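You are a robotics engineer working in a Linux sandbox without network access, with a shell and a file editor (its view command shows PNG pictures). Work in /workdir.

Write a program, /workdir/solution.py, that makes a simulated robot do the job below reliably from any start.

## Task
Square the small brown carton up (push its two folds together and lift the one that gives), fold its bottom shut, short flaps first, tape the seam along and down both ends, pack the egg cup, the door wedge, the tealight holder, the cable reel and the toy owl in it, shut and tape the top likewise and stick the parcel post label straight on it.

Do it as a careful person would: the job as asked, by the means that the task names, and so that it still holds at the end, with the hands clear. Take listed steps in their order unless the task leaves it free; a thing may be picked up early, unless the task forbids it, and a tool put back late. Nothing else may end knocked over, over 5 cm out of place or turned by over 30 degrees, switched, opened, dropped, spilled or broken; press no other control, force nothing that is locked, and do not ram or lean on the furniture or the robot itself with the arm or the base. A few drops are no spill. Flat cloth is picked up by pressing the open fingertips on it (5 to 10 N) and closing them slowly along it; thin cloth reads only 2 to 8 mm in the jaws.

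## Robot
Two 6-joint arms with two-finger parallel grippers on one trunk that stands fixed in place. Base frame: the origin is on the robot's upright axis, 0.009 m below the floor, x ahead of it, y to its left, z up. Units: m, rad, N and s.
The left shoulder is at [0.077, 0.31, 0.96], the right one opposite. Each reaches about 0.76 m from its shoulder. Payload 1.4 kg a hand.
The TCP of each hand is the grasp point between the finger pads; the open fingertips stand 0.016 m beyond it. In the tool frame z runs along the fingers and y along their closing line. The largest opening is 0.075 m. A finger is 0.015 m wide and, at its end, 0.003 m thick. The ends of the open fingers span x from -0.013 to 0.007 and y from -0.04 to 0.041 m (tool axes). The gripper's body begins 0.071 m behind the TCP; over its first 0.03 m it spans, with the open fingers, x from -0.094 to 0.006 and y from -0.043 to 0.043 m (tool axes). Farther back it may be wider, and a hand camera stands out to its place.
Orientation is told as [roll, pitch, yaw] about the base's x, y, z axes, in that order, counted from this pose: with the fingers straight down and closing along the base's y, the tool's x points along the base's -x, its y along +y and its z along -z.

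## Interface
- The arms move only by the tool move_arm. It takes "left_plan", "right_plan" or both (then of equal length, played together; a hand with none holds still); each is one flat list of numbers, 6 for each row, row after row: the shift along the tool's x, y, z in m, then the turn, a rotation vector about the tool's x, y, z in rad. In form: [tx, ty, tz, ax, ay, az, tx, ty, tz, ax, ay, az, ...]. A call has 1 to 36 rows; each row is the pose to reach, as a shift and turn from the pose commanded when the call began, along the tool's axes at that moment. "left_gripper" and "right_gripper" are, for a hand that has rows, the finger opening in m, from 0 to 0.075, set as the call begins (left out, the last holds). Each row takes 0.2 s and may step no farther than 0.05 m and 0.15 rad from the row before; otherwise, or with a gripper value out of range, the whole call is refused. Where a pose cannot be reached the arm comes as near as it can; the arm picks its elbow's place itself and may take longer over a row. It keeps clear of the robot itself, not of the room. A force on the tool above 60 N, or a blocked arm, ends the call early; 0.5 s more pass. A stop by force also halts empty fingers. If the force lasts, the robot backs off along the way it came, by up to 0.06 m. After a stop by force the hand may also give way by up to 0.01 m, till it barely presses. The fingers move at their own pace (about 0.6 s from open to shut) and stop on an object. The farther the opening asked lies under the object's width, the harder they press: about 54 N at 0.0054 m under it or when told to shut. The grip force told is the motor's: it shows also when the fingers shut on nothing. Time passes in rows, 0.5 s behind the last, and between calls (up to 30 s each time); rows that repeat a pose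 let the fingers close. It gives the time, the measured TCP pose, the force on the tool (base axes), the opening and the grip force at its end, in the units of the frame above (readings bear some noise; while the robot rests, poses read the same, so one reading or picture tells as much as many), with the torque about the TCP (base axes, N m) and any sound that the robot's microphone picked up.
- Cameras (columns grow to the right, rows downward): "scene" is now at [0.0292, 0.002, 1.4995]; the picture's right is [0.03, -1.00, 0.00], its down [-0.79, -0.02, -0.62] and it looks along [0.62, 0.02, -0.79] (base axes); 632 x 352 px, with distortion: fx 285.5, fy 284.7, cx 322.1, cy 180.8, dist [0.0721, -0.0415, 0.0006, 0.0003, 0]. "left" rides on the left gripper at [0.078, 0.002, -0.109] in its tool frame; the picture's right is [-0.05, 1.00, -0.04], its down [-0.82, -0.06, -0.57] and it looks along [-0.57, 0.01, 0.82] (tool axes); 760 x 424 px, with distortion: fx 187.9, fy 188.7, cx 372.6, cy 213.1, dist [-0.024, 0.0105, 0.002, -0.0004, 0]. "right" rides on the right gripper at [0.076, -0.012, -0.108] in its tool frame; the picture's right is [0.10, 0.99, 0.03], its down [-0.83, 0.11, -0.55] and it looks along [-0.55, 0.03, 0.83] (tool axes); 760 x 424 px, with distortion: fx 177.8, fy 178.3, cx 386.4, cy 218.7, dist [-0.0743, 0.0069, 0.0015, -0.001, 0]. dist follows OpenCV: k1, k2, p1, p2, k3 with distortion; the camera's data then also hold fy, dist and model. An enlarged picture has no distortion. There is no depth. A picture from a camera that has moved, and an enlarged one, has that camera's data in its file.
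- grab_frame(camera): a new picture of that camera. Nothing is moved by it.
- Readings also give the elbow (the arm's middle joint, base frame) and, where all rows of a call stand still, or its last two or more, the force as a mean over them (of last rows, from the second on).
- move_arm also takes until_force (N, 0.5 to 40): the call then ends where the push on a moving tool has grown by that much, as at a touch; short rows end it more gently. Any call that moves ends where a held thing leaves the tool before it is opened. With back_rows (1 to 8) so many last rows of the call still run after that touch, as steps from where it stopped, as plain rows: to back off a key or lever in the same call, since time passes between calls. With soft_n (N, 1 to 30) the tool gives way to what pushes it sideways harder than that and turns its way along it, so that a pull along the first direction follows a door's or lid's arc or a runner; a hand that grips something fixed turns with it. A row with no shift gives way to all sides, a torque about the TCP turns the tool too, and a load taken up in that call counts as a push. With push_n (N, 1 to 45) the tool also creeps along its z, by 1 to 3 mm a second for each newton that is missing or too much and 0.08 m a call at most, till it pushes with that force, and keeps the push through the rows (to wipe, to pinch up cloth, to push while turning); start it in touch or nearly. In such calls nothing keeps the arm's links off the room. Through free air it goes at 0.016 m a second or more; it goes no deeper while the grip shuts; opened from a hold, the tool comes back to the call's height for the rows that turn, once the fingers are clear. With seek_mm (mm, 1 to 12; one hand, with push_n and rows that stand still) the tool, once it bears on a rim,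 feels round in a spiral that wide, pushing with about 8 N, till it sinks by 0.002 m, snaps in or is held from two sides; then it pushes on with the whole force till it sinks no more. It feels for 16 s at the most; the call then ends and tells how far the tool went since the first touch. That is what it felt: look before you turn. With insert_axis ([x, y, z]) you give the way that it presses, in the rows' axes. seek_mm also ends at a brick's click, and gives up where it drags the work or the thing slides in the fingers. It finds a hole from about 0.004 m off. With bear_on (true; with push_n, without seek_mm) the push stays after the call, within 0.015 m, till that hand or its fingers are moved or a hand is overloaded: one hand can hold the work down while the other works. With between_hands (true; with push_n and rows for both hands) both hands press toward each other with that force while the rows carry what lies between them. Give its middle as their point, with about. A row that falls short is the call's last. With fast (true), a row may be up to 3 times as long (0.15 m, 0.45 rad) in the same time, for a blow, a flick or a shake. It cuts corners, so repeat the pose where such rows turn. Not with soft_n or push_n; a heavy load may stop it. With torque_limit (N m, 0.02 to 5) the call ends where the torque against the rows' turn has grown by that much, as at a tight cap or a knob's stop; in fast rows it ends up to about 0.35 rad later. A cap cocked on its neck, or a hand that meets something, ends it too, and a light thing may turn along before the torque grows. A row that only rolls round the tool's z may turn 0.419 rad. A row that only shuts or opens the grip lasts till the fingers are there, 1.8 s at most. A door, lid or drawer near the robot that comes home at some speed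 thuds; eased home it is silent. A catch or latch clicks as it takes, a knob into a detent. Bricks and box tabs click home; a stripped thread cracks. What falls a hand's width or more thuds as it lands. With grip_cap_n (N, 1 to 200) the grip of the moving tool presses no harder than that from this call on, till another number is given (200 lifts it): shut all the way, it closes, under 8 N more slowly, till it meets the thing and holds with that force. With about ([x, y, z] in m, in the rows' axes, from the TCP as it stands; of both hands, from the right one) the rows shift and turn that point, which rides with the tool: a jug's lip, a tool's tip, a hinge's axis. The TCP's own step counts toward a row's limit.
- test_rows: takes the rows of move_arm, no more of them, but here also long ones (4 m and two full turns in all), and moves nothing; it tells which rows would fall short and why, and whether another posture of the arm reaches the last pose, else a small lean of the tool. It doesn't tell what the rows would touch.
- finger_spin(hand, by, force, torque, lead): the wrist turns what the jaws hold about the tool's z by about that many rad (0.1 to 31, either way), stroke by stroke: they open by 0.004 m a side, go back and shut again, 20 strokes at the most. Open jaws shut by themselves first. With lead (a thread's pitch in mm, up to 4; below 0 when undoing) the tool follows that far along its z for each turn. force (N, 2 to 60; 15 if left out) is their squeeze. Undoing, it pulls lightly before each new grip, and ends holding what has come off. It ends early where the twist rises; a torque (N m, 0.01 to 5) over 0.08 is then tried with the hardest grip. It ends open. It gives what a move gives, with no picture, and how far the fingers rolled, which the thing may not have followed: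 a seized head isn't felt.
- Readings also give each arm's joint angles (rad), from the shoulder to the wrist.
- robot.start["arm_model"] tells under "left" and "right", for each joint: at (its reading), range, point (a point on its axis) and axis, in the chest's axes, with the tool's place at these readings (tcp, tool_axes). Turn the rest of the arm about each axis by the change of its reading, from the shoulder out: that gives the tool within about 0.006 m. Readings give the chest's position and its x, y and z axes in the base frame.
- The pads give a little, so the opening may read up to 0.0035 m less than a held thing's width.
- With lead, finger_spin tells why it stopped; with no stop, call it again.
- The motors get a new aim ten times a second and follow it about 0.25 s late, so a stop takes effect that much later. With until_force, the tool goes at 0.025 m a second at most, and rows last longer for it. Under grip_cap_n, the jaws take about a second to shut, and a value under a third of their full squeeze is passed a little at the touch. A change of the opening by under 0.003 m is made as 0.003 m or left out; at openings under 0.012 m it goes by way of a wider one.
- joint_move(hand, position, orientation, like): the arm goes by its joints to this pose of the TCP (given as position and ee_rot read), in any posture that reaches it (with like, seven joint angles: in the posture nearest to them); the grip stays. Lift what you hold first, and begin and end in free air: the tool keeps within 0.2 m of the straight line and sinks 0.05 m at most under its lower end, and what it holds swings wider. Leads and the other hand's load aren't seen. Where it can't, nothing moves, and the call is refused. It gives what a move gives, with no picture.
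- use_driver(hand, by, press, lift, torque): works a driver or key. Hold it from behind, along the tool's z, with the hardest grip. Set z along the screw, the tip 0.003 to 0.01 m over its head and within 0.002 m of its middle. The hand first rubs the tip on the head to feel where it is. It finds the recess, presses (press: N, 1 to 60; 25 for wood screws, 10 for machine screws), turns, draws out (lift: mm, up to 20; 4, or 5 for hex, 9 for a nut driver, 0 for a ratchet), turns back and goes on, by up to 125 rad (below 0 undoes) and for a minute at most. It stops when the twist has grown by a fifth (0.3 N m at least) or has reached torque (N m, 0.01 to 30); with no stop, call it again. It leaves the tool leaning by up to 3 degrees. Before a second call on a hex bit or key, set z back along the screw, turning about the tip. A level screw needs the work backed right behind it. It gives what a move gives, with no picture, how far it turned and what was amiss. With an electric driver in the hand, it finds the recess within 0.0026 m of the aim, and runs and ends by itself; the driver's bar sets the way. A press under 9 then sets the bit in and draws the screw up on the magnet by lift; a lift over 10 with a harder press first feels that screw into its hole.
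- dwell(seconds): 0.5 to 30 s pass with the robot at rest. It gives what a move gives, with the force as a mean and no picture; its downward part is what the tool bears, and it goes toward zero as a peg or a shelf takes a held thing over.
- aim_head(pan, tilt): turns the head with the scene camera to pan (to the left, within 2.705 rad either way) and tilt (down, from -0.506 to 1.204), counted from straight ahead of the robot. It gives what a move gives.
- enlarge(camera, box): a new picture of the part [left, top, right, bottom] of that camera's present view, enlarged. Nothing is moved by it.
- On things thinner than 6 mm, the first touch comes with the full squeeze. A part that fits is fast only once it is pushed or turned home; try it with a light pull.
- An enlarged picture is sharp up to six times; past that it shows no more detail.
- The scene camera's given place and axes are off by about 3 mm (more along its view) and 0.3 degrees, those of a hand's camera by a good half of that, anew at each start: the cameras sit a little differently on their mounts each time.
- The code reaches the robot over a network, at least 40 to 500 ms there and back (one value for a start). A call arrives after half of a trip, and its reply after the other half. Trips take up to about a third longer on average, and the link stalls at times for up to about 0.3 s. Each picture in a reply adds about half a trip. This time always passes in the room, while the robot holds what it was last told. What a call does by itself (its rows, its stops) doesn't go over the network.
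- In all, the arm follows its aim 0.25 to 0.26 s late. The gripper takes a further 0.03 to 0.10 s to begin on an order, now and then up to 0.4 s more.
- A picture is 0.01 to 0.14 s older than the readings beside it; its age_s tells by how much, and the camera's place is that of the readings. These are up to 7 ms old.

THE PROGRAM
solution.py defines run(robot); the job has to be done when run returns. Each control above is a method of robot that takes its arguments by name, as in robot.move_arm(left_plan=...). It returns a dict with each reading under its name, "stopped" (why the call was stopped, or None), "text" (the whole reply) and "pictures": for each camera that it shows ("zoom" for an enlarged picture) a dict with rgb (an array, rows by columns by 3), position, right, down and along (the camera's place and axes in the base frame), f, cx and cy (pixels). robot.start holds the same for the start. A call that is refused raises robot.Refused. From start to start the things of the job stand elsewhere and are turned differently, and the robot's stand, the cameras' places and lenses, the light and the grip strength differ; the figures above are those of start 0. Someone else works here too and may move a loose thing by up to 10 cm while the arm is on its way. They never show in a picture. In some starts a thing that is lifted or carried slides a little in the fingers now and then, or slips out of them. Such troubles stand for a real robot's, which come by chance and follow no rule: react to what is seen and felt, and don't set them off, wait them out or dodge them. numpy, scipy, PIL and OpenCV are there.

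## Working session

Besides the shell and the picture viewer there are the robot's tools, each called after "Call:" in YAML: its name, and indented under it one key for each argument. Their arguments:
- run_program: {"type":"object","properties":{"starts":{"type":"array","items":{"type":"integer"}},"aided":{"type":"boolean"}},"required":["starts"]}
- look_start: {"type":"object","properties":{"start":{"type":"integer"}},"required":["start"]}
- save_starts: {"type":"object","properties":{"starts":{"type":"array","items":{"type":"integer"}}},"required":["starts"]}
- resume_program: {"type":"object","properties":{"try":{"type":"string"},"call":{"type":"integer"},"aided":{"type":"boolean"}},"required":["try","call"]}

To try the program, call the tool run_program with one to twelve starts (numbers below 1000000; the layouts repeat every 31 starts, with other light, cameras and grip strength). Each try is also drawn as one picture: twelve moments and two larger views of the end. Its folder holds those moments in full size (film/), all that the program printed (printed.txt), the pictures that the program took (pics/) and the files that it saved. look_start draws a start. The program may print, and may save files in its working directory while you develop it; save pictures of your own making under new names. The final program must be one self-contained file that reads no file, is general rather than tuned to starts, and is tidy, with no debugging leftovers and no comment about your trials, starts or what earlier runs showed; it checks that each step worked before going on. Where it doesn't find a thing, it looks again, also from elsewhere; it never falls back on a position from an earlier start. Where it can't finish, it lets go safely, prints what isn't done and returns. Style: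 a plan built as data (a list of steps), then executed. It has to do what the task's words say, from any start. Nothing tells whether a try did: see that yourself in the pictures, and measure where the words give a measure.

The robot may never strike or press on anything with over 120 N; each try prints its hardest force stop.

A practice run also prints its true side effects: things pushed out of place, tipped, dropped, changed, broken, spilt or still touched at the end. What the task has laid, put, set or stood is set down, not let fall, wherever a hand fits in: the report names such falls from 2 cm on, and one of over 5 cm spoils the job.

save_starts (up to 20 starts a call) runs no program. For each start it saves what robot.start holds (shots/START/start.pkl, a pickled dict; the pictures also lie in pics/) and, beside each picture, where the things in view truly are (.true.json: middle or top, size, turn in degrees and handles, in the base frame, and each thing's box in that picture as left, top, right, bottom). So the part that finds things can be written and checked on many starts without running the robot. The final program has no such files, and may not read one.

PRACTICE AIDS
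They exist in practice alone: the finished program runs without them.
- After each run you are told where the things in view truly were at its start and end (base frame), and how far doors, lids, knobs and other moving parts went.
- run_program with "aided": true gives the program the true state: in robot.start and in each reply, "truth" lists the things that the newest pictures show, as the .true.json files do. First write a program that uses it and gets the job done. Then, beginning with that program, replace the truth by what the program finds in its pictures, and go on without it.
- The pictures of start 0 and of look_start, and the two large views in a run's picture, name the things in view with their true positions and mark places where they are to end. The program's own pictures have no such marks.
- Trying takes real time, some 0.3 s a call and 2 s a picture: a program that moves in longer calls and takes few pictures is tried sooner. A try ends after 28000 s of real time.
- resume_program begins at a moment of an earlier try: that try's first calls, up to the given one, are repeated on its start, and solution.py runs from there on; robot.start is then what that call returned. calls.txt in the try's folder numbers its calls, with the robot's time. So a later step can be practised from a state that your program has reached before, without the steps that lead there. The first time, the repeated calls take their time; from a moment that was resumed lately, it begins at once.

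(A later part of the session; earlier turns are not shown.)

```bash
cd /workdir && cat src/rig.py src/bench.py
```

```text
from kin import *  # LOCAL

# ---------------------------------------------------------------- the robot


class View:
    """A picture with its camera."""

    def __init__(self, d):
        self.rgb = np.ascontiguousarray(d['rgb']).astype(np.uint8)
        u, _, vt = np.linalg.svd(np.column_stack([d['right'], d['down'], d['along']]))
        self.pose = Pose(d['position'], u @ vt)
        self.K = np.array([[d['f'], 0, d['cx'] - 0.5], [0, d.get('fy', d['f']), d['cy'] - 0.5], [0, 0, 1.0]])
        self.dist = np.array(d.get('dist', np.zeros(5)), float)
        self.h, self.w = self.rgb.shape[:2]

    def project(self, points, pose=None):
        c = (pose or self.pose).local(points)
        z = np.maximum(c[..., 2], 1e-4)
        x, y = c[..., 0] / z, c[..., 1] / z
        k1, k2, p1, p2, k3 = self.dist
        r2 = np.minimum(x * x + y * y, 6.0)
        g = 1 + r2 * (k1 + r2 * (k2 + r2 * k3))
        xd = x * g + 2 * p1 * x * y + p2 * (r2 + 2 * x * x)
        yd = y * g + p1 * (r2 + 2 * y * y) + 2 * p2 * x * y
        return np.stack([self.K[0, 0] * xd + self.K[0, 2], self.K[1, 1] * yd + self.K[1, 2]], -1)

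    def shows(self, points, rim=4):
        uv = self.project(points)
        return (self.pose.local(points)[..., 2] > 0.02) & np.all((uv > rim) & (uv < [self.w - rim, self.h - rim]), -1)

    def rays(self, pixels):
        pixels = np.asarray(pixels, float)
        n = cv2.undistortPointsIter(pixels.reshape(-1, 1, 2), self.K, self.dist, None, None,
                                    (cv2.TERM_CRITERIA_COUNT, 30, 0)).reshape(-1, 2)
        return (np.c_[n, np.ones(len(n))] @ self.pose.R.T).reshape(pixels.shape[:-1] + (3,))

    def on_level(self, pixels, z):
        d = self.rays(pixels)
        return self.pose.p + d * ((z - self.pose.p[2]) / d[..., 2])[..., None]


class Aim(Pose):
    """A pose of the tool, with the force that it is to exert at a point given in its own axes."""

    def __init__(self, pose, force=None, point=None):
        super().__init__(pose.p, pose.R)
        self.force = np.array(getattr(pose, 'force', (0, 0, 0)) if force is None else force, float)
        self.point = np.array(getattr(pose, 'point', (0, 0, 0.013)) if point is None else point, float)

    def toward(self, other, share):
        return Aim(super().toward(other, share), self.force + share * (other.force - self.force), other.point)


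PARK = {'left': Pose([0.10, 0.52, 1.0], from_rpy([0, 0, 1.3])), 'right': Pose([0.10, -0.52, 1.0], from_rpy([0, 0, -1.3]))}


class Rig:
    """The robot's controls, in true poses of the base frame."""

    def __init__(self, robot):
        self.robot = robot
        self.now = robot.start
        self.arm = {h: Arm(h) for h in HANDS}
        self.offset = {h: np.zeros(6) for h in HANDS}
        self.lens = {h: Pose(np.zeros(3)) for h in HANDS}
        self.payload = {h: (0.0, np.zeros(3)) for h in HANDS}
        self.held = {h: None for h in HANDS}
        self.berth, self.whim, self.random = 0.025, 0.0, np.random.default_rng(0)
        self.obstacles = {'stand': [Box(Pose([0.045, 0, 0.6]), (0.115, 0.41, 0.295)),
                                    Box(Pose([-0.04, 0, 1.2]), (0.05, 0.05, 0.4))]}
        self.sent = {h: self.reading(h) for h in HANDS}
        self.aim = {h: Aim(self.pose(h)) for h in HANDS}
        self.camera = {h: View(self.now['pictures'][h]) for h in HANDS}
        for hand, view in self.camera.items():
            view.mount = self.reading(hand).inv() * view.pose

    def reading(self, hand):
        return Pose(self.now[hand + '_position'], from_rpy(self.now[hand + '_ee_rot']))

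    def read_joints(self, hand):
        return self.arm[hand].joints(self.now[hand + '_joint angles'])

    def joints(self, hand):
        return self.read_joints(hand) + self.offset[hand]

    def pose(self, hand):
        return self.arm[hand].forward(self.joints(hand))

    def width(self, hand):
        return self.now[hand + '_gripper_width']

    def force(self, hand):
        """What the tool exerts at its aim's point, reckoned from how far the soft joints have given way."""
        arm, q, (weight, middle) = self.arm[hand], self.joints(hand), self.payload[hand]
        sent = arm.inverse([self.sent[hand].moved(arm.shift)])[0][0] + self.offset[hand]
        torques = (sent - q) * arm.STIFFNESS - arm.torques(q, weight * UP, middle)
        levers = np.column_stack([arm.torques(q, way, self.aim[hand].point) for way in np.eye(3)])
        return np.linalg.lstsq(levers / arm.FRICTION[:, None], torques / arm.FRICTION, rcond=None)[0]

    def call(self, name, **arguments):
        try:
            reply = getattr(self.robot, name)(**arguments)
        except self.robot.Refused as refusal:
            raise Failed('%s was refused: %s' % (name, refusal)) from None
        if 'left_position' in reply:
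            self.now = reply
        return reply

    def look(self, camera, box=None):
        """A new picture, or an enlarged part of it."""
        if box is None:
            view = View(self.call('grab_frame', camera=camera)['pictures'][camera])
        else:
            view = View(self.call('enlarge', camera=camera, box=[int(round(b)) for b in box])['pictures']['zoom'])
        if camera in HANDS:
            view.mount = self.reading(camera).inv() * view.pose
            view.pose = self.pose(camera) * self.lens[camera] * view.mount
        view.arms = tuple(np.concatenate(part) for part in zip(*(self.balls(h) for h in HANDS)))
        return view

    def balls(self, hand, q=None, opening=None):
        return self.arm[hand].balls(self.joints(hand) if q is None else q,
                                    self.width(hand) if opening is None else opening, self.held[hand])

    def room(self, hand, q, opening=None, ignore=()):
        """For each of these postures, how far the arm stays from the obstacles, the other arm and itself."""
        middles, radii = self.balls(hand, q, opening)
        boxes = [box for name, boxes in self.obstacles.items() if name not in ignore for box in boxes]
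        things = np.delete(np.min([box.distance(middles) for box in boxes], 0) - radii, Arm.SHOULDER, 1)
        own = norm(middles[:, Arm.OUTRIGGERS, None] - middles[:, None, Arm.UPPER]) - radii[Arm.OUTRIGGERS, None] - radii[Arm.UPPER]
        room = np.minimum(things.min(1), own.min((1, 2)) + 0.02)
        return room if 'arm' in ignore else np.minimum(room, self.apart((middles, radii), self.balls(OTHER[hand])))

    def apart(self, mine, theirs):
        """The gap between the arms' balls, less the berth that the robot insists on round its links."""
        a, b = (np.r_[radii[:18] - 0.01, radii[18:-9], radii[-9:] + self.berth] for _, radii in (mine, theirs))
        return ((norm(mine[0][:, :, None] - theirs[0]) - b).min(-1) - a).min(-1)

    def route(self, hand, start, goal, opening=None, margin=0.02):
        """Postures that lead from start to goal clear of everything: two random trees, then short cuts."""
        ends = np.array([start, goal])
        at_ends = np.minimum(self.room(hand, ends, opening) - 0.002, margin)
        weights = vec(1, 1, 1, 0.6, 0.6, 0.4)

        def line(a, b):
            return np.linspace(a, b, 2 + int(np.abs((b - a) * weights).sum() / 0.06))

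        def clear(a, b):
            q = line(a, b)
            need = (at_ends + 0.04 * norm((q[:, None] - ends) * weights)).min(1)
            return np.all(self.room(hand, q, opening) >= np.minimum(need, margin))

        random = self.random
        low, high = np.maximum(Arm.LOW + [0, .3, .5, .1, .1, .1], ends.min(0) - 0.9), np.minimum(Arm.HIGH - .1, ends.max(0) + 0.9)
        trees, way = ([[start]], [[goal]]), [start, goal] if clear(start, goal) else None
        for attempt in range(0 if way else 1500):
            mine, theirs = trees if attempt % 2 else trees[::-1]
            target = low + (high - low) * random.random(6)
            branch = min(mine, key=lambda b: norm((b[-1] - target) * weights))
            new = branch[-1] + (target - branch[-1]) * min(1, random.uniform(0.1, 0.6) / norm((target - branch[-1]) * weights))
            if clear(branch[-1], new):
                mine.append(branch + [new])
                facing = min(theirs, key=lambda b: norm((b[-1] - new) * weights))
                if clear(new, facing[-1]):
                    way = (mine[-1] + facing[::-1])[::1 if attempt % 2 else -1]
                    break
        if way is None:
            raise NoWay('the %s arm finds no free way' % hand)
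        for _ in range(40 if len(way) > 2 else 0):
            i, j = sorted(random.choice(len(way) - 1, 2, replace=False))
            a, b = (way[k] + random.random() * (way[k + 1] - way[k]) for k in (i, j))
            if clear(a, b):
                way[i + 1:j + 1] = [a, b]
        return np.vstack([np.linspace(a, b, 2 + int(np.abs(b - a).max() / 0.1))[1:] for a, b in zip(way, way[1:])])

    def travel(self, hand, goal, opening=None):
        """Goes through free air to a pose, and sets the fingers on the way."""
        arm = self.arm[hand]
        goal = arm.reachable(goal)
        q = arm.inverse([self.aim[hand], goal])[0]
        way = self.route(hand, q[0], q[1], max(self.width(hand), opening or 0))
        path = [arm.forward(posture) for posture in way[:-1]] + [goal]
        self.move({hand: path}, None if opening is None else {hand: opening}, step=0.048, turn=0.14, rest=1)

    def commands(self, hand, aims):
        """The poses to send so that the soft joints come to rest at these aims."""
        arm = self.arm[hand]
        q = arm.inverse(aims)[0]
        weight, middle = self.payload[hand]
        torques = arm.torques(q, np.array([a.force for a in aims]), np.array([a.point for a in aims]))
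        torques += arm.torques(q, weight * UP, middle)
        q = q - self.offset[hand] + torques / arm.STIFFNESS
        q = np.clip(q, arm.LOW + [.01, .01, .3, .01, .01, .01], arm.HIGH - 0.01)
        return [Pose(p - arm.shift, R) for p, R in zip(*arm.chain(q)[:2])]

    def jump(self, hand, pose):
        """Goes to a pose by the joints; this also tells exactly what the arm was last sent."""
        sent = self.commands(hand, [Aim(pose)])[0]
        self.call('joint_move', hand=hand, position=sent.p.tolist(), orientation=to_rpy(sent.R).tolist())
        self.sent[hand], self.aim[hand] = sent, Aim(pose)

    def move(self, paths, grips=None, step=0.03, turn=0.12, rest=0, **options):
        """Plays the hands' lists of aims together."""
        paths = {h: [Aim(a) for a in (p if isinstance(p, list) else [p])] for h, p in paths.items()}
        rows = {h: [] for h in paths}
        last = {h: self.aim[h] for h in paths}
        for i in range(max(len(p) for p in paths.values())):
            goal = {h: p[min(i, len(p) - 1)] for h, p in paths.items()}
            for h, part in self.divide(last, goal, step, turn).items():
                rows[h] += part
            last = goal
        for h, aims in rows.items():
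            for i in np.flatnonzero(self.arm[h].inverse(aims)[1] < 0):
                aims[i] = Aim(self.arm[h].reachable(aims[i]), aims[i].force, aims[i].point)
            last[h], rows[h] = aims[-1], self.commands(h, aims)
        sends = {h: [self.sent[h]] for h in paths}
        for goal in zip(*rows.values()):
            for h, part in self.divide({h: sends[h][-1] for h in paths}, dict(zip(rows, goal)), 0.048, 0.14).items():
                sends[h] += part
        sends = {h: s[1:] + s[-1:] * rest for h, s in sends.items()}
        for first in range(0, len(sends[h]), 36):
            arguments = dict(options)
            for h in paths:
                steps = [self.sent[h].inv() * s for s in sends[h][first:first + 36]]
                arguments[h + '_plan'] = [float(v) for s in steps for v in (*s.p, *rlog(s.R))]
                if grips and h in grips and first == 0:
                    arguments[h + '_gripper'] = float(grips[h])
            reply = self.call('move_arm', **arguments)
            stopped = reply['stopped'] or ('out of reach' if 'out of reach' in reply['text'] else None)
            self.berth += 0.01 * ('would meet' in reply['text'] and 'body' not in reply['text'])
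            for h in paths:
                self.sent[h] = self.reading(h) if stopped else sends[h][first:first + 36][-1]
                self.aim[h] = Aim(self.pose(h)) if stopped else last[h]
            if stopped:
                raise Failed('the move was stopped: %s' % stopped)

    @staticmethod
    def divide(starts, goals, step, turn):
        """Equally many rows for each hand, none longer than this step and turn."""
        n = max(max(norm(goals[h].p - starts[h].p) / step, starts[h].angle_to(goals[h]) / turn,
                    norm(Aim(goals[h]).force - Aim(starts[h]).force) / 2.5) for h in goals)
        n = max(1, math.ceil(n - 1e-6))
        return {h: [starts[h].toward(goals[h], (k + 1) / n) for k in range(n)] for h in goals}

    def true_up(self, hand):
        """Makes up for what the joints' friction has left the tool short of its aim."""
        aim = self.aim[hand]
        self.move({hand: Aim(aim.moved(np.clip(aim.p - self.pose(hand).p, -0.012, 0.012)), aim.force, aim.point)}, rest=1)
        self.aim[hand] = aim

    def grip(self, hand, width, rows=4, **options):
        self.move({hand: [self.aim[hand]] * rows}, {hand: width}, **options)

    def wait(self, seconds):
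        calls = math.ceil(seconds / 30)
        for _ in range(calls):
            self.call('dwell', seconds=max(0.5, seconds / calls))

    def park(self, *hands):
        for hand in hands or [h for h in HANDS if self.held[h] is None]:
            if norm(self.aim[hand].p - PARK[hand].p) > 0.02:
                self.travel(hand, PARK[hand])
from touch import *  # LOCAL

# ---------------------------------------------------------------- what is known of the table


class Bench:
    """The table and the things on it, as the head's camera places them."""

    def __init__(self, rig):
        self.rig = rig
        self.items, self.load, self.taken = {}, dict.fromkeys(HANDS), {}
        self.wide = self.view = self.level = self.table = self.tray = self.spot = self.packing_spot = self.squaring_place = None
        self.carton = self.shapes = self.gun = self.gun_home = self.gun_rest = self.label = self.label_plan = None
        self.attempt, self.lane = 0, 0.0

    def view_of(self, point, half):
        """An enlarged picture from the head, this far (rad) to either side of a point."""
        wide = self.wide
        reach = min(half * wide.K[0, 0], wide.w / 2 - 1) * vec(1, wide.h / wide.w)
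        middle = np.clip(wide.project(point), reach, vec(wide.w, wide.h) - reach)
        self.view = self.rig.look('scene', [*middle - reach, *middle + reach])
        return self.view

    def overview(self):
        return self.view_of(self.wide.pose.at(0, 0, 1), 0.8)

    def hand_view(self, hand, points, side=UP, boxes=()):
        rig = self.rig
        rig.travel(hand, rig.arm[hand].forward(viewing_postures(rig, hand, points, side, boxes)[0]))
        return rig.look(hand)

    def seek(self, name, see, place, half, hand=None):
        """Looks where a thing should be, then all over the table with the arms aside, then through the free hands."""
        found = hand and see(self.rig.look(hand)) or see(self.view_of(place, half))
        if not found:
            self.rig.park()
            found = see(self.view_of(place, half)) or see(self.overview())
            found = found and (see(self.view_of(getattr(found, 'pose', found).p, half)) or found)
        for hand, y in zip(HANDS, (0.1, -0.45)):
            if not found and self.load[hand] is None:
                found = see(self.hand_view(hand, ring(0.2, 0) + vec(self.table.at(0.2, 0.65, 0)[0], y, self.level)))
                self.rig.park(hand)
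        if not found:
            raise Failed('the %s is not to be seen' % name)
        return found

    def find_table(self):
        """Turns the head till it sees the flat carton, whose size tells the table's height."""
        guess = self.rig.now['chest position'][2] - 0.22
        for pan in (-0.3, 0.1, -0.7):
            self.rig.call('aim_head', pan=pan, tilt=1.0)
            self.wide = self.rig.look('scene')
            view = self.overview()
            carton = search_carton(view, guess, card_votes(view, guess, [], 4), 4, flat_carton(0.5, 0, guess, -90 * DEG), range(-80, 90, 10))
            found = see_level(self.view_of(carton.pose.p, 0.42), carton, guess)
            if found:
                self.level, self.table = found[0], see_table(self.wide, found[0])
                self.rig.obstacles['table'] = [Box(self.table * Pose([0.4, 0.66, -0.3]), (0.41, 0.68, 0.3))]
                self.rig.obstacles['back'] = [Box(self.table * Pose([0.7, 1.0, 0]), (0.21, 0.35, 0.08))]
                return self.expect(found[1])
        raise Failed('the carton is not to be seen')

    def expect(self, carton, *others):
        """The carton should be like this from now on, though it may turn out like one of the others."""
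        self.carton = carton.renamed()
        self.shapes = [self.carton] + [other.renamed() for other in others]
        self.rig.obstacles['carton'] = carton.panels()

    def see_carton(self, view):
        others = [box for name in ('tape gun', 'leaflet', *ITEMS) for box in self.rig.obstacles.get(name, ())]
        return see_carton(view, self.level, others, self.shapes)

    def find_carton(self):
        self.expect(self.seek('carton', self.see_carton, self.carton.pose.p, 0.47))
        compare(self)  # DEV
        return self.carton

    def confirm_carton(self):
        """Makes sure that the carton was not moved while the arms were on their way."""
        pose, seen = self.carton.pose, self.see_carton(self.view_of(self.carton.pose.p, 0.47))
        if seen and (norm(seen.pose.p - pose.p) > 0.012 or seen.pose.angle_to(pose) > 7 * DEG):
            self.expect(seen)
            raise Failed('the carton has been moved')

    def floor(self, eye, point):
        """The height that a loose thing stands at there; None where none can be seen, being off the table or behind something."""
        boxes = [Box(box.pose, box.half + 0.005) for name in ('carton', 'tape gun') for box in self.rig.obstacles.get(name, ())]
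        if self.rig.obstacles['table'][0].distance(point) > 0.04 or ray_depths(eye, (point - eye)[None], boxes)[0] < 1:
            return None
        return self.level + 0.004 * (self.tray is None or self.tray.distance(point) < 0.01)

    def find_item(self, name, hand=None):
        place = self.items[name].pose.p if name in self.items else self.table.at(0.2, 1.05, 0)
        item = self.seek(name, lambda view: see_item(view, self.level, name, self.floor), place, 0.3, hand)
        self.items[name], self.rig.obstacles[name] = item, [item]
        return item

    def find_gun(self, hand=None):
        place = self.gun.at(0.07, 0, 0) if self.gun else self.table.at(0.25, 0.3, 0)
        self.gun = self.seek('tape gun', lambda view: see_gun(view, self.level, *self.rig.obstacles['table'], self.gun), place, 0.35, hand)
        self.rig.obstacles['tape gun'] = gun_boxes(self.gun)
        return self.gun

    def see_label(self, view=None):
        return see_label(view or self.view_of(self.label.p, 0.22), self.level, self.level + FEEDER_HEIGHT)

    def find_label(self):
        place = self.label.p if self.label else self.table.at(0.4, 0.8, FEEDER_HEIGHT)
        self.label = self.seek('label', self.see_label, place, 0.22)
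        self.rig.obstacles['feeder'] = [Box(self.label * Pose([0.026, 0, -FEEDER_HEIGHT / 2]), (0.06, 0.06, FEEDER_HEIGHT / 2))]
        return self.label

    def hold(self, hand, name, pose):
        """Notes that the hand has gripped a thing in this pose."""
        rig, self.load[hand], self.taken[hand] = self.rig, name, pose
        rig.obstacles.pop(name, None)
        if name in ITEMS:
            item = self.items[name]
            ends = item.pose.at(np.outer((-1, 1), (item.half[0] - item.half[1]) * AHEAD))
            rig.held[hand] = np.c_[pose.local(ends), np.full(2, item.half[1] + 0.003)]
        else:
            self.gun_home = self.gun_home or self.gun
            rig.held[hand] = np.c_[pose.local(self.gun.at(GUN_BALLS[:, :3])), GUN_BALLS[:, 3]]
            rig.payload[hand] = (GUN_WEIGHT, pose.local(self.gun.at(0.1, 0.01, 0)))

    def let_go(self, hand, pose=None):
        """Notes that the hand's load now stands where the hand has this pose or, with no pose, that it is lost."""
        rig, name = self.rig, self.load[hand]
        self.load[hand], rig.held[hand], rig.payload[hand] = None, None, (0.0, np.zeros(3))
        if pose and name in ITEMS:
            self.items[name] = Box(pose * self.taken[hand].inv() * self.items[name].pose, self.items[name].half)
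            rig.obstacles[name] = [self.items[name]]
        elif pose:
            self.gun = pose * self.taken[hand].inv() * self.gun
            rig.obstacles[name] = gun_boxes(self.gun)

    def has_lost(self, hand):
        return self.load[hand] not in (None, 'label') and self.rig.width(hand) < 0.01

    def confirm_load(self, hand):
        require(not self.has_lost(hand), 'the %s has slipped out of the hand' % self.load[hand])

    def free_spot(self, wish, radius, inset, ignore=(), shape=((0, 0, 0),)):
        """The place nearest to this one that leaves so much room round a shape and lies so far from the table's edge."""
        steps = np.arange(-0.25, 0.25, 0.005)
        spots = np.array([(wish[0] + x, wish[1] + y, self.level + 0.012) for x in steps for y in steps])
        room = np.min([box.distance(spots[:, None] + shape).min(1) for name, boxes in self.rig.obstacles.items()
                       if name not in ('table', *ignore) for box in boxes], 0)
        lack = np.maximum(radius - room, 0) + np.maximum(inset - self.table.local(spots)[:, 0], 0)
        return spots[(norm(spots[:, :2] - wish[:2]) + 4 * lack).argmin(), :2]


def survey(bench):
    rig = bench.rig
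    for hand in HANDS:
        rig.jump(hand, PARK[hand])
    bench.find_table()
    compare(bench, True)  # DEV
    rig.obstacles['leaflet'] = [see_leaflet(bench.wide, bench.level) or Box(bench.table * Pose([0.7, 0.5, 0]), (0.2, 0.3, 0.3))]
    bench.find_gun()
    bench.find_label()
    middle = np.mean([bench.find_item(name).pose.p for name in ITEMS], 0)
    bench.tray = see_tray(bench.view_of(middle, 0.3), bench.level, middle)
    rig.obstacles['tray'] = [bench.tray]
    bench.spot = bench.free_spot(vec(0.37, -0.19), 0.165, 0.105, ('carton', 'tape gun'))
    bench.packing_spot = bench.free_spot(vec(0.37, bench.spot[1] - 0.12), 0.15, 0.095, ('carton', 'tape gun'))
    log('table', bench.table, 'spots', bench.spot, bench.packing_spot)  # DEV


def fit_arm(hand, views, carton, level):
    """The joint offsets, shift and camera mount with which all these pictures show the carton where it is."""
    arm, boxes = Arm(hand), carton.panels()

    def model(x):
        arm.shift = x[6:9]
        for view in views:
            view.pose = arm.forward(view.q + x[:6]) * Pose(x[9:12], rotv(x[12:])) * view.mount
            view.arms = arm.balls(view.q + x[:6], view.opening)
        return boxes

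    spreads = vec(.008, .01, .012, .04, .025, .04, .012, .008, .01, .002, .002, .002, .003, .003, .003)
    return fit_outline(views, level, model, spreads, (0.2, 0.14, 0.08, 0.05, 0.03, 0.02, 0.015))


def calibrate(bench, hand):
    """Learns where the hand truly is, by looking at the flat carton in postures as unlike as can be."""
    rig, carton = bench.rig, bench.find_carton()
    rim = carton.pose.at([(u, 0, v) for u in np.linspace(-.185, .185, 7) for v in (-.125, .125)] +
                         [(u, 0, v) for u in (-.185, .185) for v in (-.09, -.03, .03, .09)])
    rig.obstacles['carton'] = [Box(bench.table * Pose([0.4, 0.66, 0]), (0.45, 0.7, 0.08))]
    postures, picked, views = viewing_postures(rig, hand, rim)[:100], [0], []
    while len(picked) < 6:
        picked.append(norm((postures[:, None] - postures[picked]) * [2, 2, 2, 1, 1, .7]).min(1).argmax())
    for q in sorted(postures[picked], key=lambda q: q[5]):
        rig.travel(hand, rig.arm[hand].forward(q))
        rig.wait(0.5)
        views.append(rig.look(hand))
        views[-1].q, views[-1].opening = rig.read_joints(hand), rig.width(hand)
    rig.park(hand)
    bench.expect(carton)
    bench.confirm_carton()
    x, share = fit_arm(hand, views, carton, bench.level)
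    log('calib', hand, np.round(x[:6] / DEG, 1), np.round(x[6:12] * 1000, 1), '%.2f' % share)  # DEV
    require(share > 0.6 - 0.04 * bench.attempt, 'the %s hand does not find the carton where the head saw it' % hand)
    rig.offset[hand], rig.arm[hand].shift, rig.lens[hand] = x[:6], x[6:9], Pose(x[9:12], rotv(x[12:]))
    rig.aim[hand] = Aim(rig.pose(hand))
    rig.travel(hand, PARK[hand])
```

```bash
cd /workdir && cat src/handle.py src/main.py src/carry.py
```

```text
from bench import *  # LOCAL

# ---------------------------------------------------------------- moving the carton

ACROSS = -90 * DEG
PINCHES = [(slant, side) for slant in range(-50, 51, 10) for side in (1, -1) if slant * side <= 20]


def bring(rig, goals, openings=None):
    """Takes the hands to these poses, one after the other; a hand that is in the way makes room and comes second."""
    def go(hand):
        rig.travel(hand, goals[hand], openings[hand] if openings else 0.0)

    first, *second = goals
    q = rig.arm[first].inverse([goals[first]])[0]
    if second and rig.room(first, q)[0] < min(0.03, rig.room(first, q, None, ['arm'])[0]):
        rig.park(*second)
    go(first)
    for hand in second:
        try:
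            go(hand)
        except NoWay:
            rig.park(first)
            go(hand)
            go(first)


def take_hold(bench, ways):
    """Comes to the first touch of each hand."""
    bring(bench.rig, {h: eased(way[0], 0.022) for h, way in ways.items()})
    bench.confirm_carton()
    bench.rig.move({h: [eased(way[0]), way[0]] for h, way in ways.items()}, step=0.012, turn=0.09, rest=1)


def let_off(rig, ways, gap=0.025):
    rig.move({h: [eased(way[-1]), eased(way[-1], gap)] for h, way in ways.items()}, step=0.012)


def shove(bench, spot, turn, repeats=0, stagger=0.0):
    """Slides and turns the standing carton between a fingertip on each of two walls; a repeat presses harder and aims farther."""
    rig, carton = bench.rig, bench.carton
    shift, turn = np.r_[spot[:2] - carton.pose.p[:2], 0], turn + repeats * np.clip(turn / 2, -0.08, 0.08)
    shares = np.linspace(0, 1, 2 + int(max(abs(turn) / (18 * DEG), norm(shift) / 0.06)))
    cartons = [carton.at(carton.pose.turned(UP, s * turn).moved(s * shift)) for s in shares]
    halfway = carton.at(carton.pose.turned(UP, turn / 2))
    left = min(range(4), key=lambda side: halfway.on_wall(side, 1)[1][1])
    touches = {h: [Touch(*c.on_wall(side, 5 + 0.6 * repeats, 0.025, stagger)) for c in cartons] for h, side in zip(HANDS, (left, left ^ 1))}
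    ways = steer(rig, touches, [c.panels() for c in cartons])
    take_hold(bench, ways)
    bench.expect(cartons[-1])
    rig.move(ways, step=0.012, turn=0.09, rest=2)
    let_off(rig, ways)
    bench.find_carton()


def lead_by_flap(bench, options, poses, result, scenes=None):
    """One hand leads the carton by a flap. Of poses(*option), the first leads to the pinch and the last two away from it."""
    rig = bench.rig
    picks = {h: choose(rig, h, options, poses, 0.003, scenes, ('carton', 'arm')) for h in HANDS}
    hand = min(picks, key=lambda h: picks[h][1])
    way = poses(*picks[hand][0])
    log('choose lead', hand, np.round(picks[hand][0], 3).tolist(), '%.2f' % picks[hand][1])  # DEV
    rig.park(OTHER[hand])
    rig.travel(hand, way[0], 0.05)
    bench.confirm_carton()
    bench.expect(result, bench.carton)
    rig.move({hand: way[1]}, step=0.015, rest=1)
    rig.grip(hand, 0, 6, grip_cap_n=25)
    try:
        rig.move({hand: way[2:-2]}, step=0.012, turn=0.08, rest=2)
        state(bench, rig.width(hand))  # DEV
    finally:
        rig.grip(hand, 0.05)
    rig.move({hand: way[-2]}, step=0.008, rest=2)
    rig.move({hand: way[-1]}, step=0.015)
    rig.park()
    bench.find_carton()


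def draw(bench, spot, turn):
    """Slides and turns the carton by a flap; as long as both its ends are open, a squeeze would flatten it again."""
    carton = bench.carton
    goal = carton.at(carton.pose.turned(UP, turn).moved(np.r_[spot[:2] - carton.pose.p[:2], 0]))

    def poses(flap, slant, side):
        along = carton.wall(flap).R[:, 0]
        start = Pose(carton.on_flap(flap, 0)[0], axes(leaning(along, slant * DEG), side * along))
        end = goal.pose * carton.pose.inv() * start
        return [start.moved(0.055 * UP), start, end, end, end.moved(0.055 * UP)]

    lead_by_flap(bench, {(flap, slant, side): abs(slant) / 100 + 5 * abs(carton.flaps[1, flap])
                         for flap in range(4) for slant, side in PINCHES}, poses, goal)


def set_carton(bench, spot, yaw=ACROSS, slack=0.02):
    """Brings the carton to this spot and turn by the shorter way."""
    for repeats in range(5):
        pose = bench.carton.pose
        turn = wrap(yaw - bearing(pose.R[:, 0]), math.pi)
        if norm(spot[:2] - pose.p[:2]) < slack and abs(turn) < 5.5 * slack:
            return
        if bench.carton.flaps.max() > 70 * DEG:
            shove(bench, spot, turn, repeats)
        else:
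            draw(bench, spot, turn)
        slack *= 1.2
    raise Failed('the carton does not stay where it is put')


def half_turn(bench):
    """Turns the carton till its taped end, passing on the robot's side, is on the left."""
    bench.find_carton()
    for count in range(6):
        lid = bench.carton.lid()
        end = max((1, -1), key=lambda end: taped(bench.view, bench.level, lid, np.outer((.05, .065, .08, .095), end * AHEAD)).sum())
        to_go = (bearing(end * lid.R[:, 0]) / DEG - 30) % 360 - 60
        if to_go < 60:
            return set_carton(bench, bench.spot)
        shove(bench, bench.spot, ((132 if to_go > 150 else 42) - to_go) * DEG, max(0, count - 1))
        bench.rig.park()
        bench.find_carton()
    raise Failed('the carton does not turn')


def lay_over(bench, spot):
    """Lifts the standing carton by a fingertip on each end wall, near the robot's side; its weight and their twist lay it over."""
    rig, carton = bench.rig, bench.carton
    axis, pivot = heading(bearing(carton.pose.R[:, 0])), vec(0, -0.052, -0.003)
    poses = []
    for share, angle, rise in ((0, 0, 0), (0.2, 12, 0.035), (0.5, 45, 0.07), (0.8, 80, 0.08), (0.9, 90, 0.04), (1, 90, 0.004)):
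        turned = carton.pose.turned(axis, -angle * DEG, carton.pose.at(pivot))
        poses.append(turned.moved(np.r_[share * (spot[:2] - carton.pose.at(pivot)[:2]), rise]))
    touches = {hand: [Touch(pose.at(pivot - side * (Carton.LENGTH / 2 + Carton.BOARD) * AHEAD), 8.5 * side * axis, twist=-side * pose.angle_to(before))
                      for before, pose in zip(poses[:1] + poses, poses)] for hand, side in zip(HANDS, (1, -1))}
    ways = steer(rig, touches, [carton.at(pose).panels() for pose in poses])
    take_hold(bench, ways)
    bench.expect(carton.at(poses[-1]).resting(bench.level), carton)
    for k in range(1, len(poses)):
        rig.move({h: ways[h][k] for h in HANDS}, step=0.008, turn=0.08, rest=1)
        state(bench, (k, [np.round((rig.pose(h).p - rig.aim[h].p) * 1000) for h in HANDS]))  # DEV
    let_off(rig, ways)
    bench.find_carton()


def stand_up(bench, spot):
    """Pinches the lying carton's upper flap on the robot's side and raises that end till the carton stands."""
    carton = bench.carton
    axis = heading(bearing(carton.pose.R[:, 0]))
    ahead = np.cross(UP, axis)
    pinch = carton.pose.local(carton.pose.p - 0.108 * ahead + (Carton.WIDTH + Carton.BOARD) / 2 * UP)
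    shift = np.r_[vec(max(spot[0] - 0.02, 0.385), spot[1]) - carton.pose.p[:2], 0]

    def raised(angle, lift=0.0):
        pose = carton.pose.turned(axis, -angle * DEG).moved(min(1, angle / 55) * shift - 0.06 * math.sin(2 * angle * DEG) * ahead)
        return carton.at(pose).resting(bench.level + lift)

    stages = {angle: raised(angle, 0.012 * (0 < angle < 90)).pose for angle in (0, 12, 25, 32, 39, 45, 60, 65, 70, 80, 90)}

    def poses(first, last, slant, side):
        def pinching(angle, pitch):
            along = rot(axis, -pitch * DEG) @ ahead
            return Pose(stages[angle].at(pinch), axes(math.cos(slant * DEG) * along + math.sin(slant * DEG) * axis, side * axis))

        start, end = pinching(0, first), pinching(90, last).moved(0.02 * ahead)
        return [start.moved(-0.047 * ahead + first * 5e-4 * (ahead + UP)), start, pinching(first, first), pinching(45, 45), pinching(last, last),
                pinching(last, last).moved(-0.012 * UP), end, end.moved(0.05 * UP)]

    lead_by_flap(bench, {(first, last, slant, side): (first / 48) ** 2 + (90 - last) / 100 + abs(slant) / 200
                         for first in (12, 25, 32, 39) for last in (60, 65, 70, 80) for slant, side in PINCHES}, poses, raised(90))
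    require(abs(bench.carton.pose.R[2, 2]) > 0.9, 'the carton does not stand')


def stand_bottom_up(bench):
    if abs(bench.carton.pose.R[2, 2]) < 0.9:
        stand_up(bench, bench.spot)


def turn_over(bench):
    if bench.carton.pose.R[2, 2] > 0.9 and bench.carton.flaps[1, FAR] > 45 * DEG:
        set_carton(bench, bench.spot, ACROSS, 0.03)
        lay_over(bench, vec(max(0.44, bench.spot[0]), bench.spot[1] - 0.06))
    if abs(bench.carton.pose.R[2, 2]) < 0.9:
        stand_up(bench, bench.packing_spot)
    if bench.carton.flaps[1, FAR] > 45 * DEG:
        raise Failed('the carton has not turned over')
from label import *  # LOCAL

# ---------------------------------------------------------------- the plan

ATTEMPTS = 8


def shutting(end, peak, seconds):
    return [('fold the short %s flaps' % end, fold_short_flaps, peak, seconds),
            ('fold the long %s flaps' % end, fold_long_flaps, peak, seconds),
            ('tape the %s seam from one end' % end, tape_end),
            ('turn the carton end for end', half_turn),
            ('tape the %s seam from the other end' % end, tape_end)]


PLAN = [('find the things', survey),
        ('calibrate the left hand', calibrate, 'left'),
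        ('calibrate the right hand', calibrate, 'right'),
        ('lay the tape gun aside', lay_gun_aside),
        ('square the carton up', square_up),
        ('stand the carton bottom up', stand_bottom_up),
        ('lay the tape gun ready', lay_gun_ready),
        *shutting('bottom', 150, 30),
        ('turn the carton over', turn_over),
        *[('pack the ' + name, pack, name) for name in ITEMS],
        *shutting('top', 142, 120),
        ('stick the label on', stick_label),
        ('put the tape gun back', put_gun_back)]


def get_clear(bench):
    """Takes the hands off what they touch, lays what they hold back where it was and parks them."""
    rig = bench.rig

    def lift(hand):
        if bench.has_lost(hand):
            bench.let_go(hand)
        if rig.room(hand, rig.joints(hand)[None], None, ('arm', 'stand'))[0] < 0.02:
            pose = rig.pose(hand).moved(-0.015 * unit(rig.aim[hand].force))
            rig.move({hand: [rig.pose(hand), pose, pose.back(0.02).moved(0.07 * UP + rig.random.normal(0, rig.whim / 30, 3))]}, step=0.012)

    try:
        lift('right')
    finally:
        lift('left')
    for hand in HANDS:
        if bench.load[hand] not in (None, 'label'):
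            lay_down(bench, hand, bench.taken[hand])
    rig.park()


def carry_out(bench, name, step, *arguments):
    """Tries a step till its own checks pass; the first few repeats each go about it more firmly and more freely."""
    for count in range(ATTEMPTS):
        bench.attempt = min(count, 3)
        bench.rig.whim = 0.15 * bench.attempt
        try:
            if bench.attempt:
                get_clear(bench)
                if bench.carton:
                    bench.find_carton()
            begin_step(bench, name)  # DEV
            step(bench, *arguments)
            return True
        except (Failed, ValueError, LookupError, ArithmeticError, cv2.error) as trouble:
            print('%s: %s' % (name, trouble))
            failed_step(bench, trouble)  # DEV
    return False


def run(robot):
    bench = Bench(Rig(robot))
    bench = dev_begin(bench, PLAN)  # DEV
    for k, step in enumerate(PLAN):
        if not carry_out(bench, *step):
            carry_out(bench, 'let go', get_clear)
            print('Not done: %s.' % '; '.join(name for name, *_ in PLAN[k:]))
            return
    print('The parcel is packed, taped and labelled.')
from fold import *  # LOCAL

# ---------------------------------------------------------------- taking things up and laying them down


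def before(pose, gap):
    """Where the open fingers come to a pose from: from above, or from the side if one of them goes under the thing."""
    return pose.back(gap) if abs(pose.R[2, 1]) > 0.7 else pose.moved(gap * UP)


def opening_for(pose, width):
    return min(0.075, width + 0.033 - 0.017 * pose.R[2, 1] ** 2)


def take_up(bench, hand, name, find, grip, width, squeeze):
    """Comes over a thing, looks once more from there, and lifts it. grip(thing) is the hand's pose on what find() gave."""
    rig, pose = bench.rig, grip(find())
    opening = opening_for(pose, width)
    rig.travel(hand, before(pose, 0.07), opening)
    planned, pose = pose, grip(find(hand))
    log('hover', name, np.round((pose.p - planned.p) * 1000), '%.1f' % (pose.angle_to(planned) / DEG))  # DEV
    require(norm(pose.p - planned.p) < 0.02 and pose.angle_to(planned) < 20 * DEG, 'the %s has been moved' % name)
    rig.move({hand: before(pose, 0.04)}, step=0.015)
    rig.true_up(hand)
    rig.move({hand: pose.moved(-0.004 * UP)}, step=0.012, rest=1)
    rig.grip(hand, 0, 7, grip_cap_n=squeeze)
    log('take', hand, name, rig.width(hand), '%.4f' % width, np.round((rig.pose(hand).p - pose.p) * 1000))  # DEV
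    if not 0.5 * width < rig.width(hand) < 1.4 * width:
        rig.grip(hand, opening)
        raise Failed('the %s is not in the hand' % name)
    bench.hold(hand, name, pose)
    rig.move({hand: pose.moved(0.07 * UP)}, step=0.015, rest=1)


def lay_down(bench, hand, pose):
    """Sets what the hand holds down on the table, with the hand in this pose."""
    rig = bench.rig
    rig.travel(hand, pose.moved(0.05 * UP))
    bench.confirm_load(hand)
    rig.move({hand: pose.moved(-0.003 * UP)}, step=0.008, rest=1)
    bench.let_go(hand, pose)
    rig.move({hand: pose.moved(-0.002 * UP)}, rest=2)
    rig.grip(hand, opening_for(pose, rig.width(hand)))
    rig.move({hand: before(pose, 0.075)}, step=0.015)
```

```bash
cd /workdir && cat src/fake.py; cat src/fold.py
```

```text
"""dry run of solution.py (dev build) with a kinematic stand-in: python3 src/fake.py START  (survey pictures of run 053, or checkpoint of RESUME)"""
import sys,os,runpy,pickle,glob,time,copy
sys.path.insert(0,'/workdir/src')
from tools import *
S=sys.argv[1]
class Fake:
    class Refused(Exception): pass
    def __init__(s):
        s.start=start(int(S)%31); s.now=dict(s.start,truth=[],text='clock',stopped=None,pictures={})
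    def put(s,h,p):
        q=ARM[h].inverse([p])[0][0]; d=ARM[h].side
        s.now[h+'_position']=list(p.p); s.now[h+'_ee_rot']=list(to_rpy(p.R)); s.now[h+'_joint angles']=[d*q[0],q[1],0,q[2],q[3],math.pi/2-d*q[4],-d*q[5]]
    def __getattr__(s,name):
        def f(**k):
            if name in('grab_frame','enlarge'): return dict(text='',pictures={'zoom' if name=='enlarge' else k['camera']:s.start['pictures'][k['camera']]})
            if name=='aim_head' and k['pan']>2: return
            rig=sys._getframe(1).f_locals['self']; s.now=dict(rig.now,truth=[],text='clock',stopped=None,pictures={})
            if name=='joint_move': s.put(k['hand'],Pose(k['position'],from_rpy(k['orientation'])))
            if name=='dwell': s.now['clock']+=k['seconds']
            if name=='move_arm':
                fr=sys._getframe(1); st={}
                while fr: st[fr.f_code.co_name]=fr; fr=fr.f_back
                for h in HANDS:
                    if h+'_plan' in k:
                        a=rig.arm[h]; s.put(h,ARM[h].forward(a.inverse([st['move'].f_locals['last'][h]])[0][0]-rig.offset[h])); n=len(k[h+'_plan'])/30
                        if h+'_gripper' in k: s.now[h+'_gripper_width']=k[h+'_gripper'] or (st['take_up'].f_locals['width'] if 'take_up' in st else 0)
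                s.now['clock']=round(s.now['clock']+n+.7,1)
            return s.now
        return f
os.makedirs('/workdir/tmp/fake'+S,exist_ok=True); os.chdir('/workdir/tmp/fake'+S)
G=runpy.run_path('/workdir/solution.py'); g=G['run'].__globals__; B=g['Bench']; W={'taped':-LEFT}
cks=sorted(f for f in glob.glob('/workdir/runs/*/ck_1?.pkl') if int(f.split('/')[3][:3])>=54 and int(f.split('start')[1].split('/')[0])%31==int(S)%31)
if cks and not g['RESUME']: g['RESUME']=(cks[-1].split('/')[3],int(cks[-1].split('ck_')[1][:-4]))
vs=None if g['RESUME'] or not os.path.exists('/workdir/runs/053_start'+S) or S=='23' else views('053_start'+S)
_look=g['Rig'].look
g['Rig'].look=lambda r,c,box=None: vs[0] if c=='scene' and vs else _look(r,c)
def view_of(b,p,half): W['b']=b; b.view=vs[{.8:5,.42:1,.3:2,.22:3,.35:4}.get(half,1)] if vs else 1; return b.view
B.view_of=view_of
if not vs and not g['RESUME']: print(S,'no data'); sys.exit()
def stub(name,f):
    real=g[name]; g[name]=lambda *a,**k: real(*a,**k) if W['b'].index==0 else f(W['b'],*a,**k)
stub('see_carton',lambda b,*a: b.shapes[0]); stub('see_gun',lambda b,*a: b.gun); stub('see_item',lambda b,v,l,n,f: b.items[n])
stub('see_label',lambda b,v,l,h,*a: b.carton.lid() if a else None if 'label' in b.load.values() else b.label)
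g['see_grasp']=lambda *a:a[-1]; g['fit_arm']=lambda *a:(np.zeros(15),1); g['compare']=lambda *a:0; g['true_item']=lambda *a:0
g['taped']=lambda v,l,lid,p: np.full(len(p),(lid.at(p).mean(0)-W['b'].carton.pose.p)@W['taped']>0)
g['see_ribbon']=lambda *a:0; stub('fit_carton',lambda b,v,l,c,*a,**k:(c,1))
def wrapf(name,f):
    real=g[name]
    def w(*a,**k): r=real(*a,**k); x=f(*a,**k); return r if x is None else x
    g[name]=w
wrapf('shove',lambda b,s,t,r: W.update(taped=rot(UP,t)@W['taped'])); wrapf('lay_strip',lambda b: W.update(taped=b.carton.pose.R[:,0])); wrapf('is_packed',lambda *a: True)
if os.environ.get('DROP'):
    def drop(b,*a):
        if not W.get('dropped'):
            x,y,yaw,f=map(float,os.environ['DROP'].split(',')); W['dropped']=1; b.gun=g['level_pose'](x,y,b.level,yaw*DEG)*g['GUN_SIDES'][int(f)][0]
    wrapf('half_turn',drop); g['PLAN'][:]=[(s[0],g['half_turn']) if s[1].__name__=='half_turn' else s for s in g['PLAN']]
r=Fake(); t=time.time(); G['run'](r); print(S,'sim %.0f s, cpu %.0f s'%(r.now['clock'],time.time()-t))
from square import *  # LOCAL

# ---------------------------------------------------------------- folding the flaps


def part_way(way, place):
    k = min(int(place), len(way) - 2)
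    return way[k].toward(way[k + 1], place - k)


def bend(bench, ways, leaders):
    """Plays the touches only as fast as the leading fingertips get on, keeping those on their arcs."""
    rig, last = bench.rig, len(ways['left']) - 1
    places = np.linspace(0, last, 10 * last + 1)
    arcs = {h: np.array([part_way(ways[h], place).at(TIP) for place in places]) for h in leaders}
    done, gain, slack, offsets = 0.0, 1.0, 0.006, {h: np.zeros(3) for h in ways}
    for _ in range(4 * last):
        goal, reached, left_over = min(done + 1.1, last), [], []
        rig.move({h: Aim(part_way(way, goal).moved(offsets[h]), np.clip(gain * part_way(way, min(done + 0.8, last)).force, -24, 24))
                  for h, way in ways.items()}, step=0.01, turn=0.09, rest=1)
        for h in leaders:
            misses = arcs[h] - rig.pose(h).at(TIP)
            k = norm(misses).argmin()
            offsets[h] = np.clip(offsets[h] + 0.8 * misses[k], -0.02, 0.02)
            reached.append(places[k])
            left_over.append(norm(arcs[h][-1] - arcs[h][k]))
            state(bench, '%.1f %.1f gain %.2f %s' % (goal, places[k], gain, np.round(misses[k] * 1000)))  # DEV
        slack += 0.0012 * (goal == last)
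        if goal == last and max(left_over) < slack:
            return
        if min(reached) < goal - 0.3:
            gain = min(1.5, 1.1 * gain)
        done = min(reached)
    raise Failed('a flap does not give')


def lift_off(bench):
    """Takes both hands up and away from the carton and looks at it."""
    rig = bench.rig
    rig.move({h: [eased(rig.aim[h]), rig.aim[h].moved(0.07 * UP)] for h in HANDS}, step=0.015)
    rig.park()
    return bench.find_carton()


def folding(carton, side, force, along=0.0):
    """Touches that fold a flap level (the far one by its edge), those that back the opposite wall, and the scenes."""
    outward, pushes, backs, scenes = -carton.wall(side).R[:, 1], [], [], []
    for angle, share in zip(np.linspace(carton.flaps[1, side] / DEG, 90, 7), (0.15, 0.8, 1, 1, 1, 1, 1.3)):
        bent, slope = carton.folded({side: angle}), (max(angle, 42) if side == FAR else angle) * DEG
        point = bent.on_flap(side, 0, Carton.FLAP, along)[0] + 0.013 * leaning(outward, slope)
        pushes.append(Touch(point, share * force * leaning(outward, slope - 90 * DEG), side == FAR and angle < 50))
        backs.append(Touch(*carton.on_wall(side ^ 1, 0.3 + share * force * math.cos(slope), 0.035, -along / 3)))
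        scenes.append(bent.panels())
    return pushes, backs, scenes


def crease(bench, flap, peak, force, offsets, pinches):
    """Pinches an upright flap and rolls it in to this peak, bearing down; a push would shear, slide or tip the carton."""
    carton, index, first, rest = bench.carton, 3 * flap + 2, bench.carton.flaps[1, flap] / DEG, peak / 2
    if first > 15:
        return
    stages = [(first, 0.05, 0), (first, 0, 0), (first + 2, 0, force), (rest, 0, force), (peak, 0, force), (rest, 0, 0), (rest, 0, 0), (rest, 0.055, 0)]
    boards = [carton.folded({flap: angle}).panels()[index] for angle, _, _ in stages]

    def poses(offset, slant, side):
        turn = axes(leaning(AHEAD, slant * DEG), side * AHEAD)
        return [Aim(board.pose * Pose([side * offset, 0, 0.022 + rise], turn), -down * UP) for board, (_, rise, down) in zip(boards, stages)]

    options = {(offset, slant, side): abs(slant) / 100 + 2 * abs(offset) for offset in offsets for slant, side in pinches}
    others = [box for k, box in enumerate(carton.panels()) if k != index]
    lead_by_flap(bench, options, poses, carton.folded({flap: rest - 3}), [others] * len(stages))
    require(bench.carton.flaps[1, flap] > 15 * DEG, 'a flap has not creased')


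def straighten(bench):
    """Squeezes the carton toward its longer diagonal till it is square; else the short flaps would jam between the long ones."""
    for count in range(3):
        carton = bench.carton
        skew = carton.corner - 90 * DEG
        if abs(skew) < 3.2 * DEG:
            return
        shove(bench, bench.spot, ACROSS - bearing(carton.pose.R[:, 0]), stagger=math.copysign(0.012 + 0.006 * count, skew))
        state(bench, 'straightened')  # DEV


def fold_short_flaps(bench, peak, seconds):
    """Card springs back, so both short flaps are bent well past level, to this peak, and held there."""
    rig = bench.rig
    set_carton(bench, bench.spot)
    for side in (LEFT_END, RIGHT_END):
        crease(bench, side, 55, 4, (-0.02, 0, 0.02, 0.04), PINCHES)
    straighten(bench)
    carton = bench.carton

    def bent(angle):
        return carton.folded({LEFT_END: angle, RIGHT_END: angle})

    cartons = [bent(angle) for angle in np.linspace(min(carton.flaps[1, :2].min() / DEG, 60), peak, 7)]
    ways = steer(rig, {hand: [Touch(*c.on_flap(side, min(4, 1 + 1.5 * k))) for k, c in enumerate(cartons)]
                       for side, hand in enumerate(HANDS)}, [c.panels() for c in cartons])
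    take_hold(bench, ways)
    bench.expect(bent(90), carton)
    bend(bench, ways, HANDS)
    rig.wait(seconds)
    state(bench, 'held')  # DEV
    rig.move({h: [eased(aim, 0.004) for aim in ways[h][:1:-1]] for h in HANDS}, step=0.012)
    require(lift_off(bench).flaps[1, :2].min() > 70 * DEG, 'the short flaps have sprung back')


def fold_long_flaps(bench, peak, seconds):
    """The right hand draws the far flap in and pins it while the left one folds the near flap."""
    if bench.attempt and bench.carton.flaps[1, 2:].max() < 15 * DEG:
        fold_short_flaps(bench, peak + 4 * bench.attempt, seconds)
    set_carton(bench, bench.spot, ACROSS, 0.035)
    crease(bench, NEAR, 66, 9, (0.08, 0.088), [(-side * slant, side) for slant in (72, 80, 88) for side in (1, -1)])
    rig, carton = bench.rig, bench.carton
    drawn, backed, before = folding(carton, FAR, 6.3, -0.03)
    pushed, backs, after = folding(carton.folded({FAR: 90}), NEAR, 5.5, -0.01)
    pinned = [Touch(drawn[-1].point, 0.5 * back.force - 22 * UP) for back in backs]
    left, right = steer(rig, {'left': backed + pushed, 'right': drawn + pinned}, before + after).values()
    take_hold(bench, {'left': left, 'right': right})
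    bench.expect(carton.folded({FAR: 52}), carton.folded({FAR: 25}), carton)
    bend(bench, {'left': left[:7], 'right': right[:7]}, ['right'])
    rig.move({'left': [eased(left[6], 0.025), eased(left[7], 0.025)], 'right': right[7]}, step=0.012)
    rig.true_up('left')
    bench.expect(carton.folded({FAR: 52, NEAR: 52}), carton.folded({FAR: 52, NEAR: 25}), *bench.shapes)
    bend(bench, {'left': left[7:], 'right': right[7:]}, ['left'])
    rig.wait(30)
    require(lift_off(bench).flaps[1, 2:].min() > 40 * DEG, 'the long flaps have sprung back')
```

```bash
cd /workdir && sed -i "s/lambda b,s,t,r: W.update/lambda b,s,t,*r,**k: W.update/" src/fake.py && ./lg 065_start0 170 | grep -v '^carton\|^ true\|^gun\|^item' | tail -42; cat src/dev.py | sed -n 1,110p | cut -c1-220 | grep -n "def "
```

```text
>> [0.110 -0.042 -0.040] [-0.2 -0.6 -21.7] [2 1 -4.5] [0.401, -0.14, 0.875] -89.0 90
XXXXX the roller has slipped off the edge call 415
>> [-0.2 -0.6 -21.7] [2 1 -4.5] [0.401, -0.14, 0.875] -89.0 90
===== tape the bottom seam from one end attempt 3 call 428 t 1224.7 cpu 44
steer 0.7 l 1,1 r 1,2
hover tape gun [1 -5 0] 0.4
take right tape gun 0.021 0.023 [1 0 2]
choose lay_strip l [0, 65] 0.61 
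grasp [-2 -2.9 -1.8] 0.002
fine [0.8 -0.5 1.2] 0.0001
>> ('holding', ([-0.0787, -0.0015, -0.004])) [-0.3 -0.5 -21 ] [0.4 -0.1 -0.7] [0.402, -0.191, 0.875] -91.0 90
held [-110 0 0 110 0 0] 0.89
 !! heard: rip
>> [0.109 0.001 -0.023 ] [-0.2 -1.8 -20.7] [0.3 5 -1.2] [0.402, -0.181, 0.875] -90.0 90
 !! heard: rip
>> [0.107 -0.000 -0.042] [-0.2 -1.8 -20.7] [2.7 6 -2.9] [0.402, -0.164, 0.875] -89.0 90
 !! heard: rip
>> [0.101 0.009 0.020] [-0.2 -0.4 -22.2] [-0.7 -0.2 -0.7] [0.402, -0.148, 0.875] -89.0 90
 !! heard: snap
>> [0.112 -0.040 -0.041] [-0.2 -0.7 -22 ] [1.1 1.2 -3.3] [0.402, -0.147, 0.875] -89.0 90
XXXXX the roller has slipped off the edge call 458
>> [-0.2 -0.7 -22 ] [1.1 1.2 -3.3] [0.402, -0.147, 0.875] -89.0 90
===== tape the bottom seam from one end attempt 3 call 470 t 1330.8 cpu 47
steer 0.6 l 0,1 r 1,1
hover tape gun [0 -4 0] 0.3
take right tape gun 0.021 0.023 [1 0 2]
choose lay_strip l [10, 55] 0.65 
grasp [-2.8 -4.4 -1.7] 0.004
fine [0.1 -0.8 2.1] 0.0001
>> ('holding', ([-0.0797, -0.0042, -0.005])) [-0.3 -0.6 -21.9] [-2.9 0.1 0.7] [0.399, -0.187, 0.875] -92.0 90
held [-110 0 0 110 0 0] 0.87
 !! heard: rip
>> [0.107 0.003 -0.022] [-0.4 -1.5 -20.8] [-0.4 4.7 -1.3] [0.399, -0.175, 0.875] -91.0 90
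 !! heard: rip
>> [0.105 -0.000 -0.042] [-0.4 -1.5 -20.8] [1.5 5.3 -2.1] [0.399, -0.155, 0.875] -91.0 90
 !! heard: rip
>> [0.102 0.009 0.019] [-0.1 -0.5 -22.6] [1.7 0.5 -3.3] [0.398, -0.14, 0.875] -91.0 90
 !! heard: rip, snap
>> [0.112 -0.039 -0.042] [-0.2 -0.8 -22.2] [0.1 1 -2.4] [0.398, -0.14, 0.875] -91.0 90
XXXXX the roller has slipped off the edge call 500
>> [-0.2 -0.8 -22.2] [0.1 1 -2.4] [0.398, -0.14, 0.875] -91.0 90
===== let go attempt 0 call 501 t 1408.3 cpu 49
8:def log(*a):
10:def _short(n): return n.replace('small brown carton ', '').replace('small brown ', '')
11:def _call(self, name, **k):
37:def truth0(robot):
39:def zoom_at(g, cam, P, half, v=None):
45:def angles(g):
47:def _plain(o):
53:def _live(o):
60:def checkpoint(g, state, tag=''):
63:def restore(run, n):
79:def state(b,tag=''):
81:def compare(b,first=False):
86:def true_item(b,name):
88:def begin_step(b,name):
93:def failed_step(b,trouble):
99:def require(ok,trouble):
102:def dev_begin(b,plan):
107:def log_choice(hand,o,cost,costs):
```

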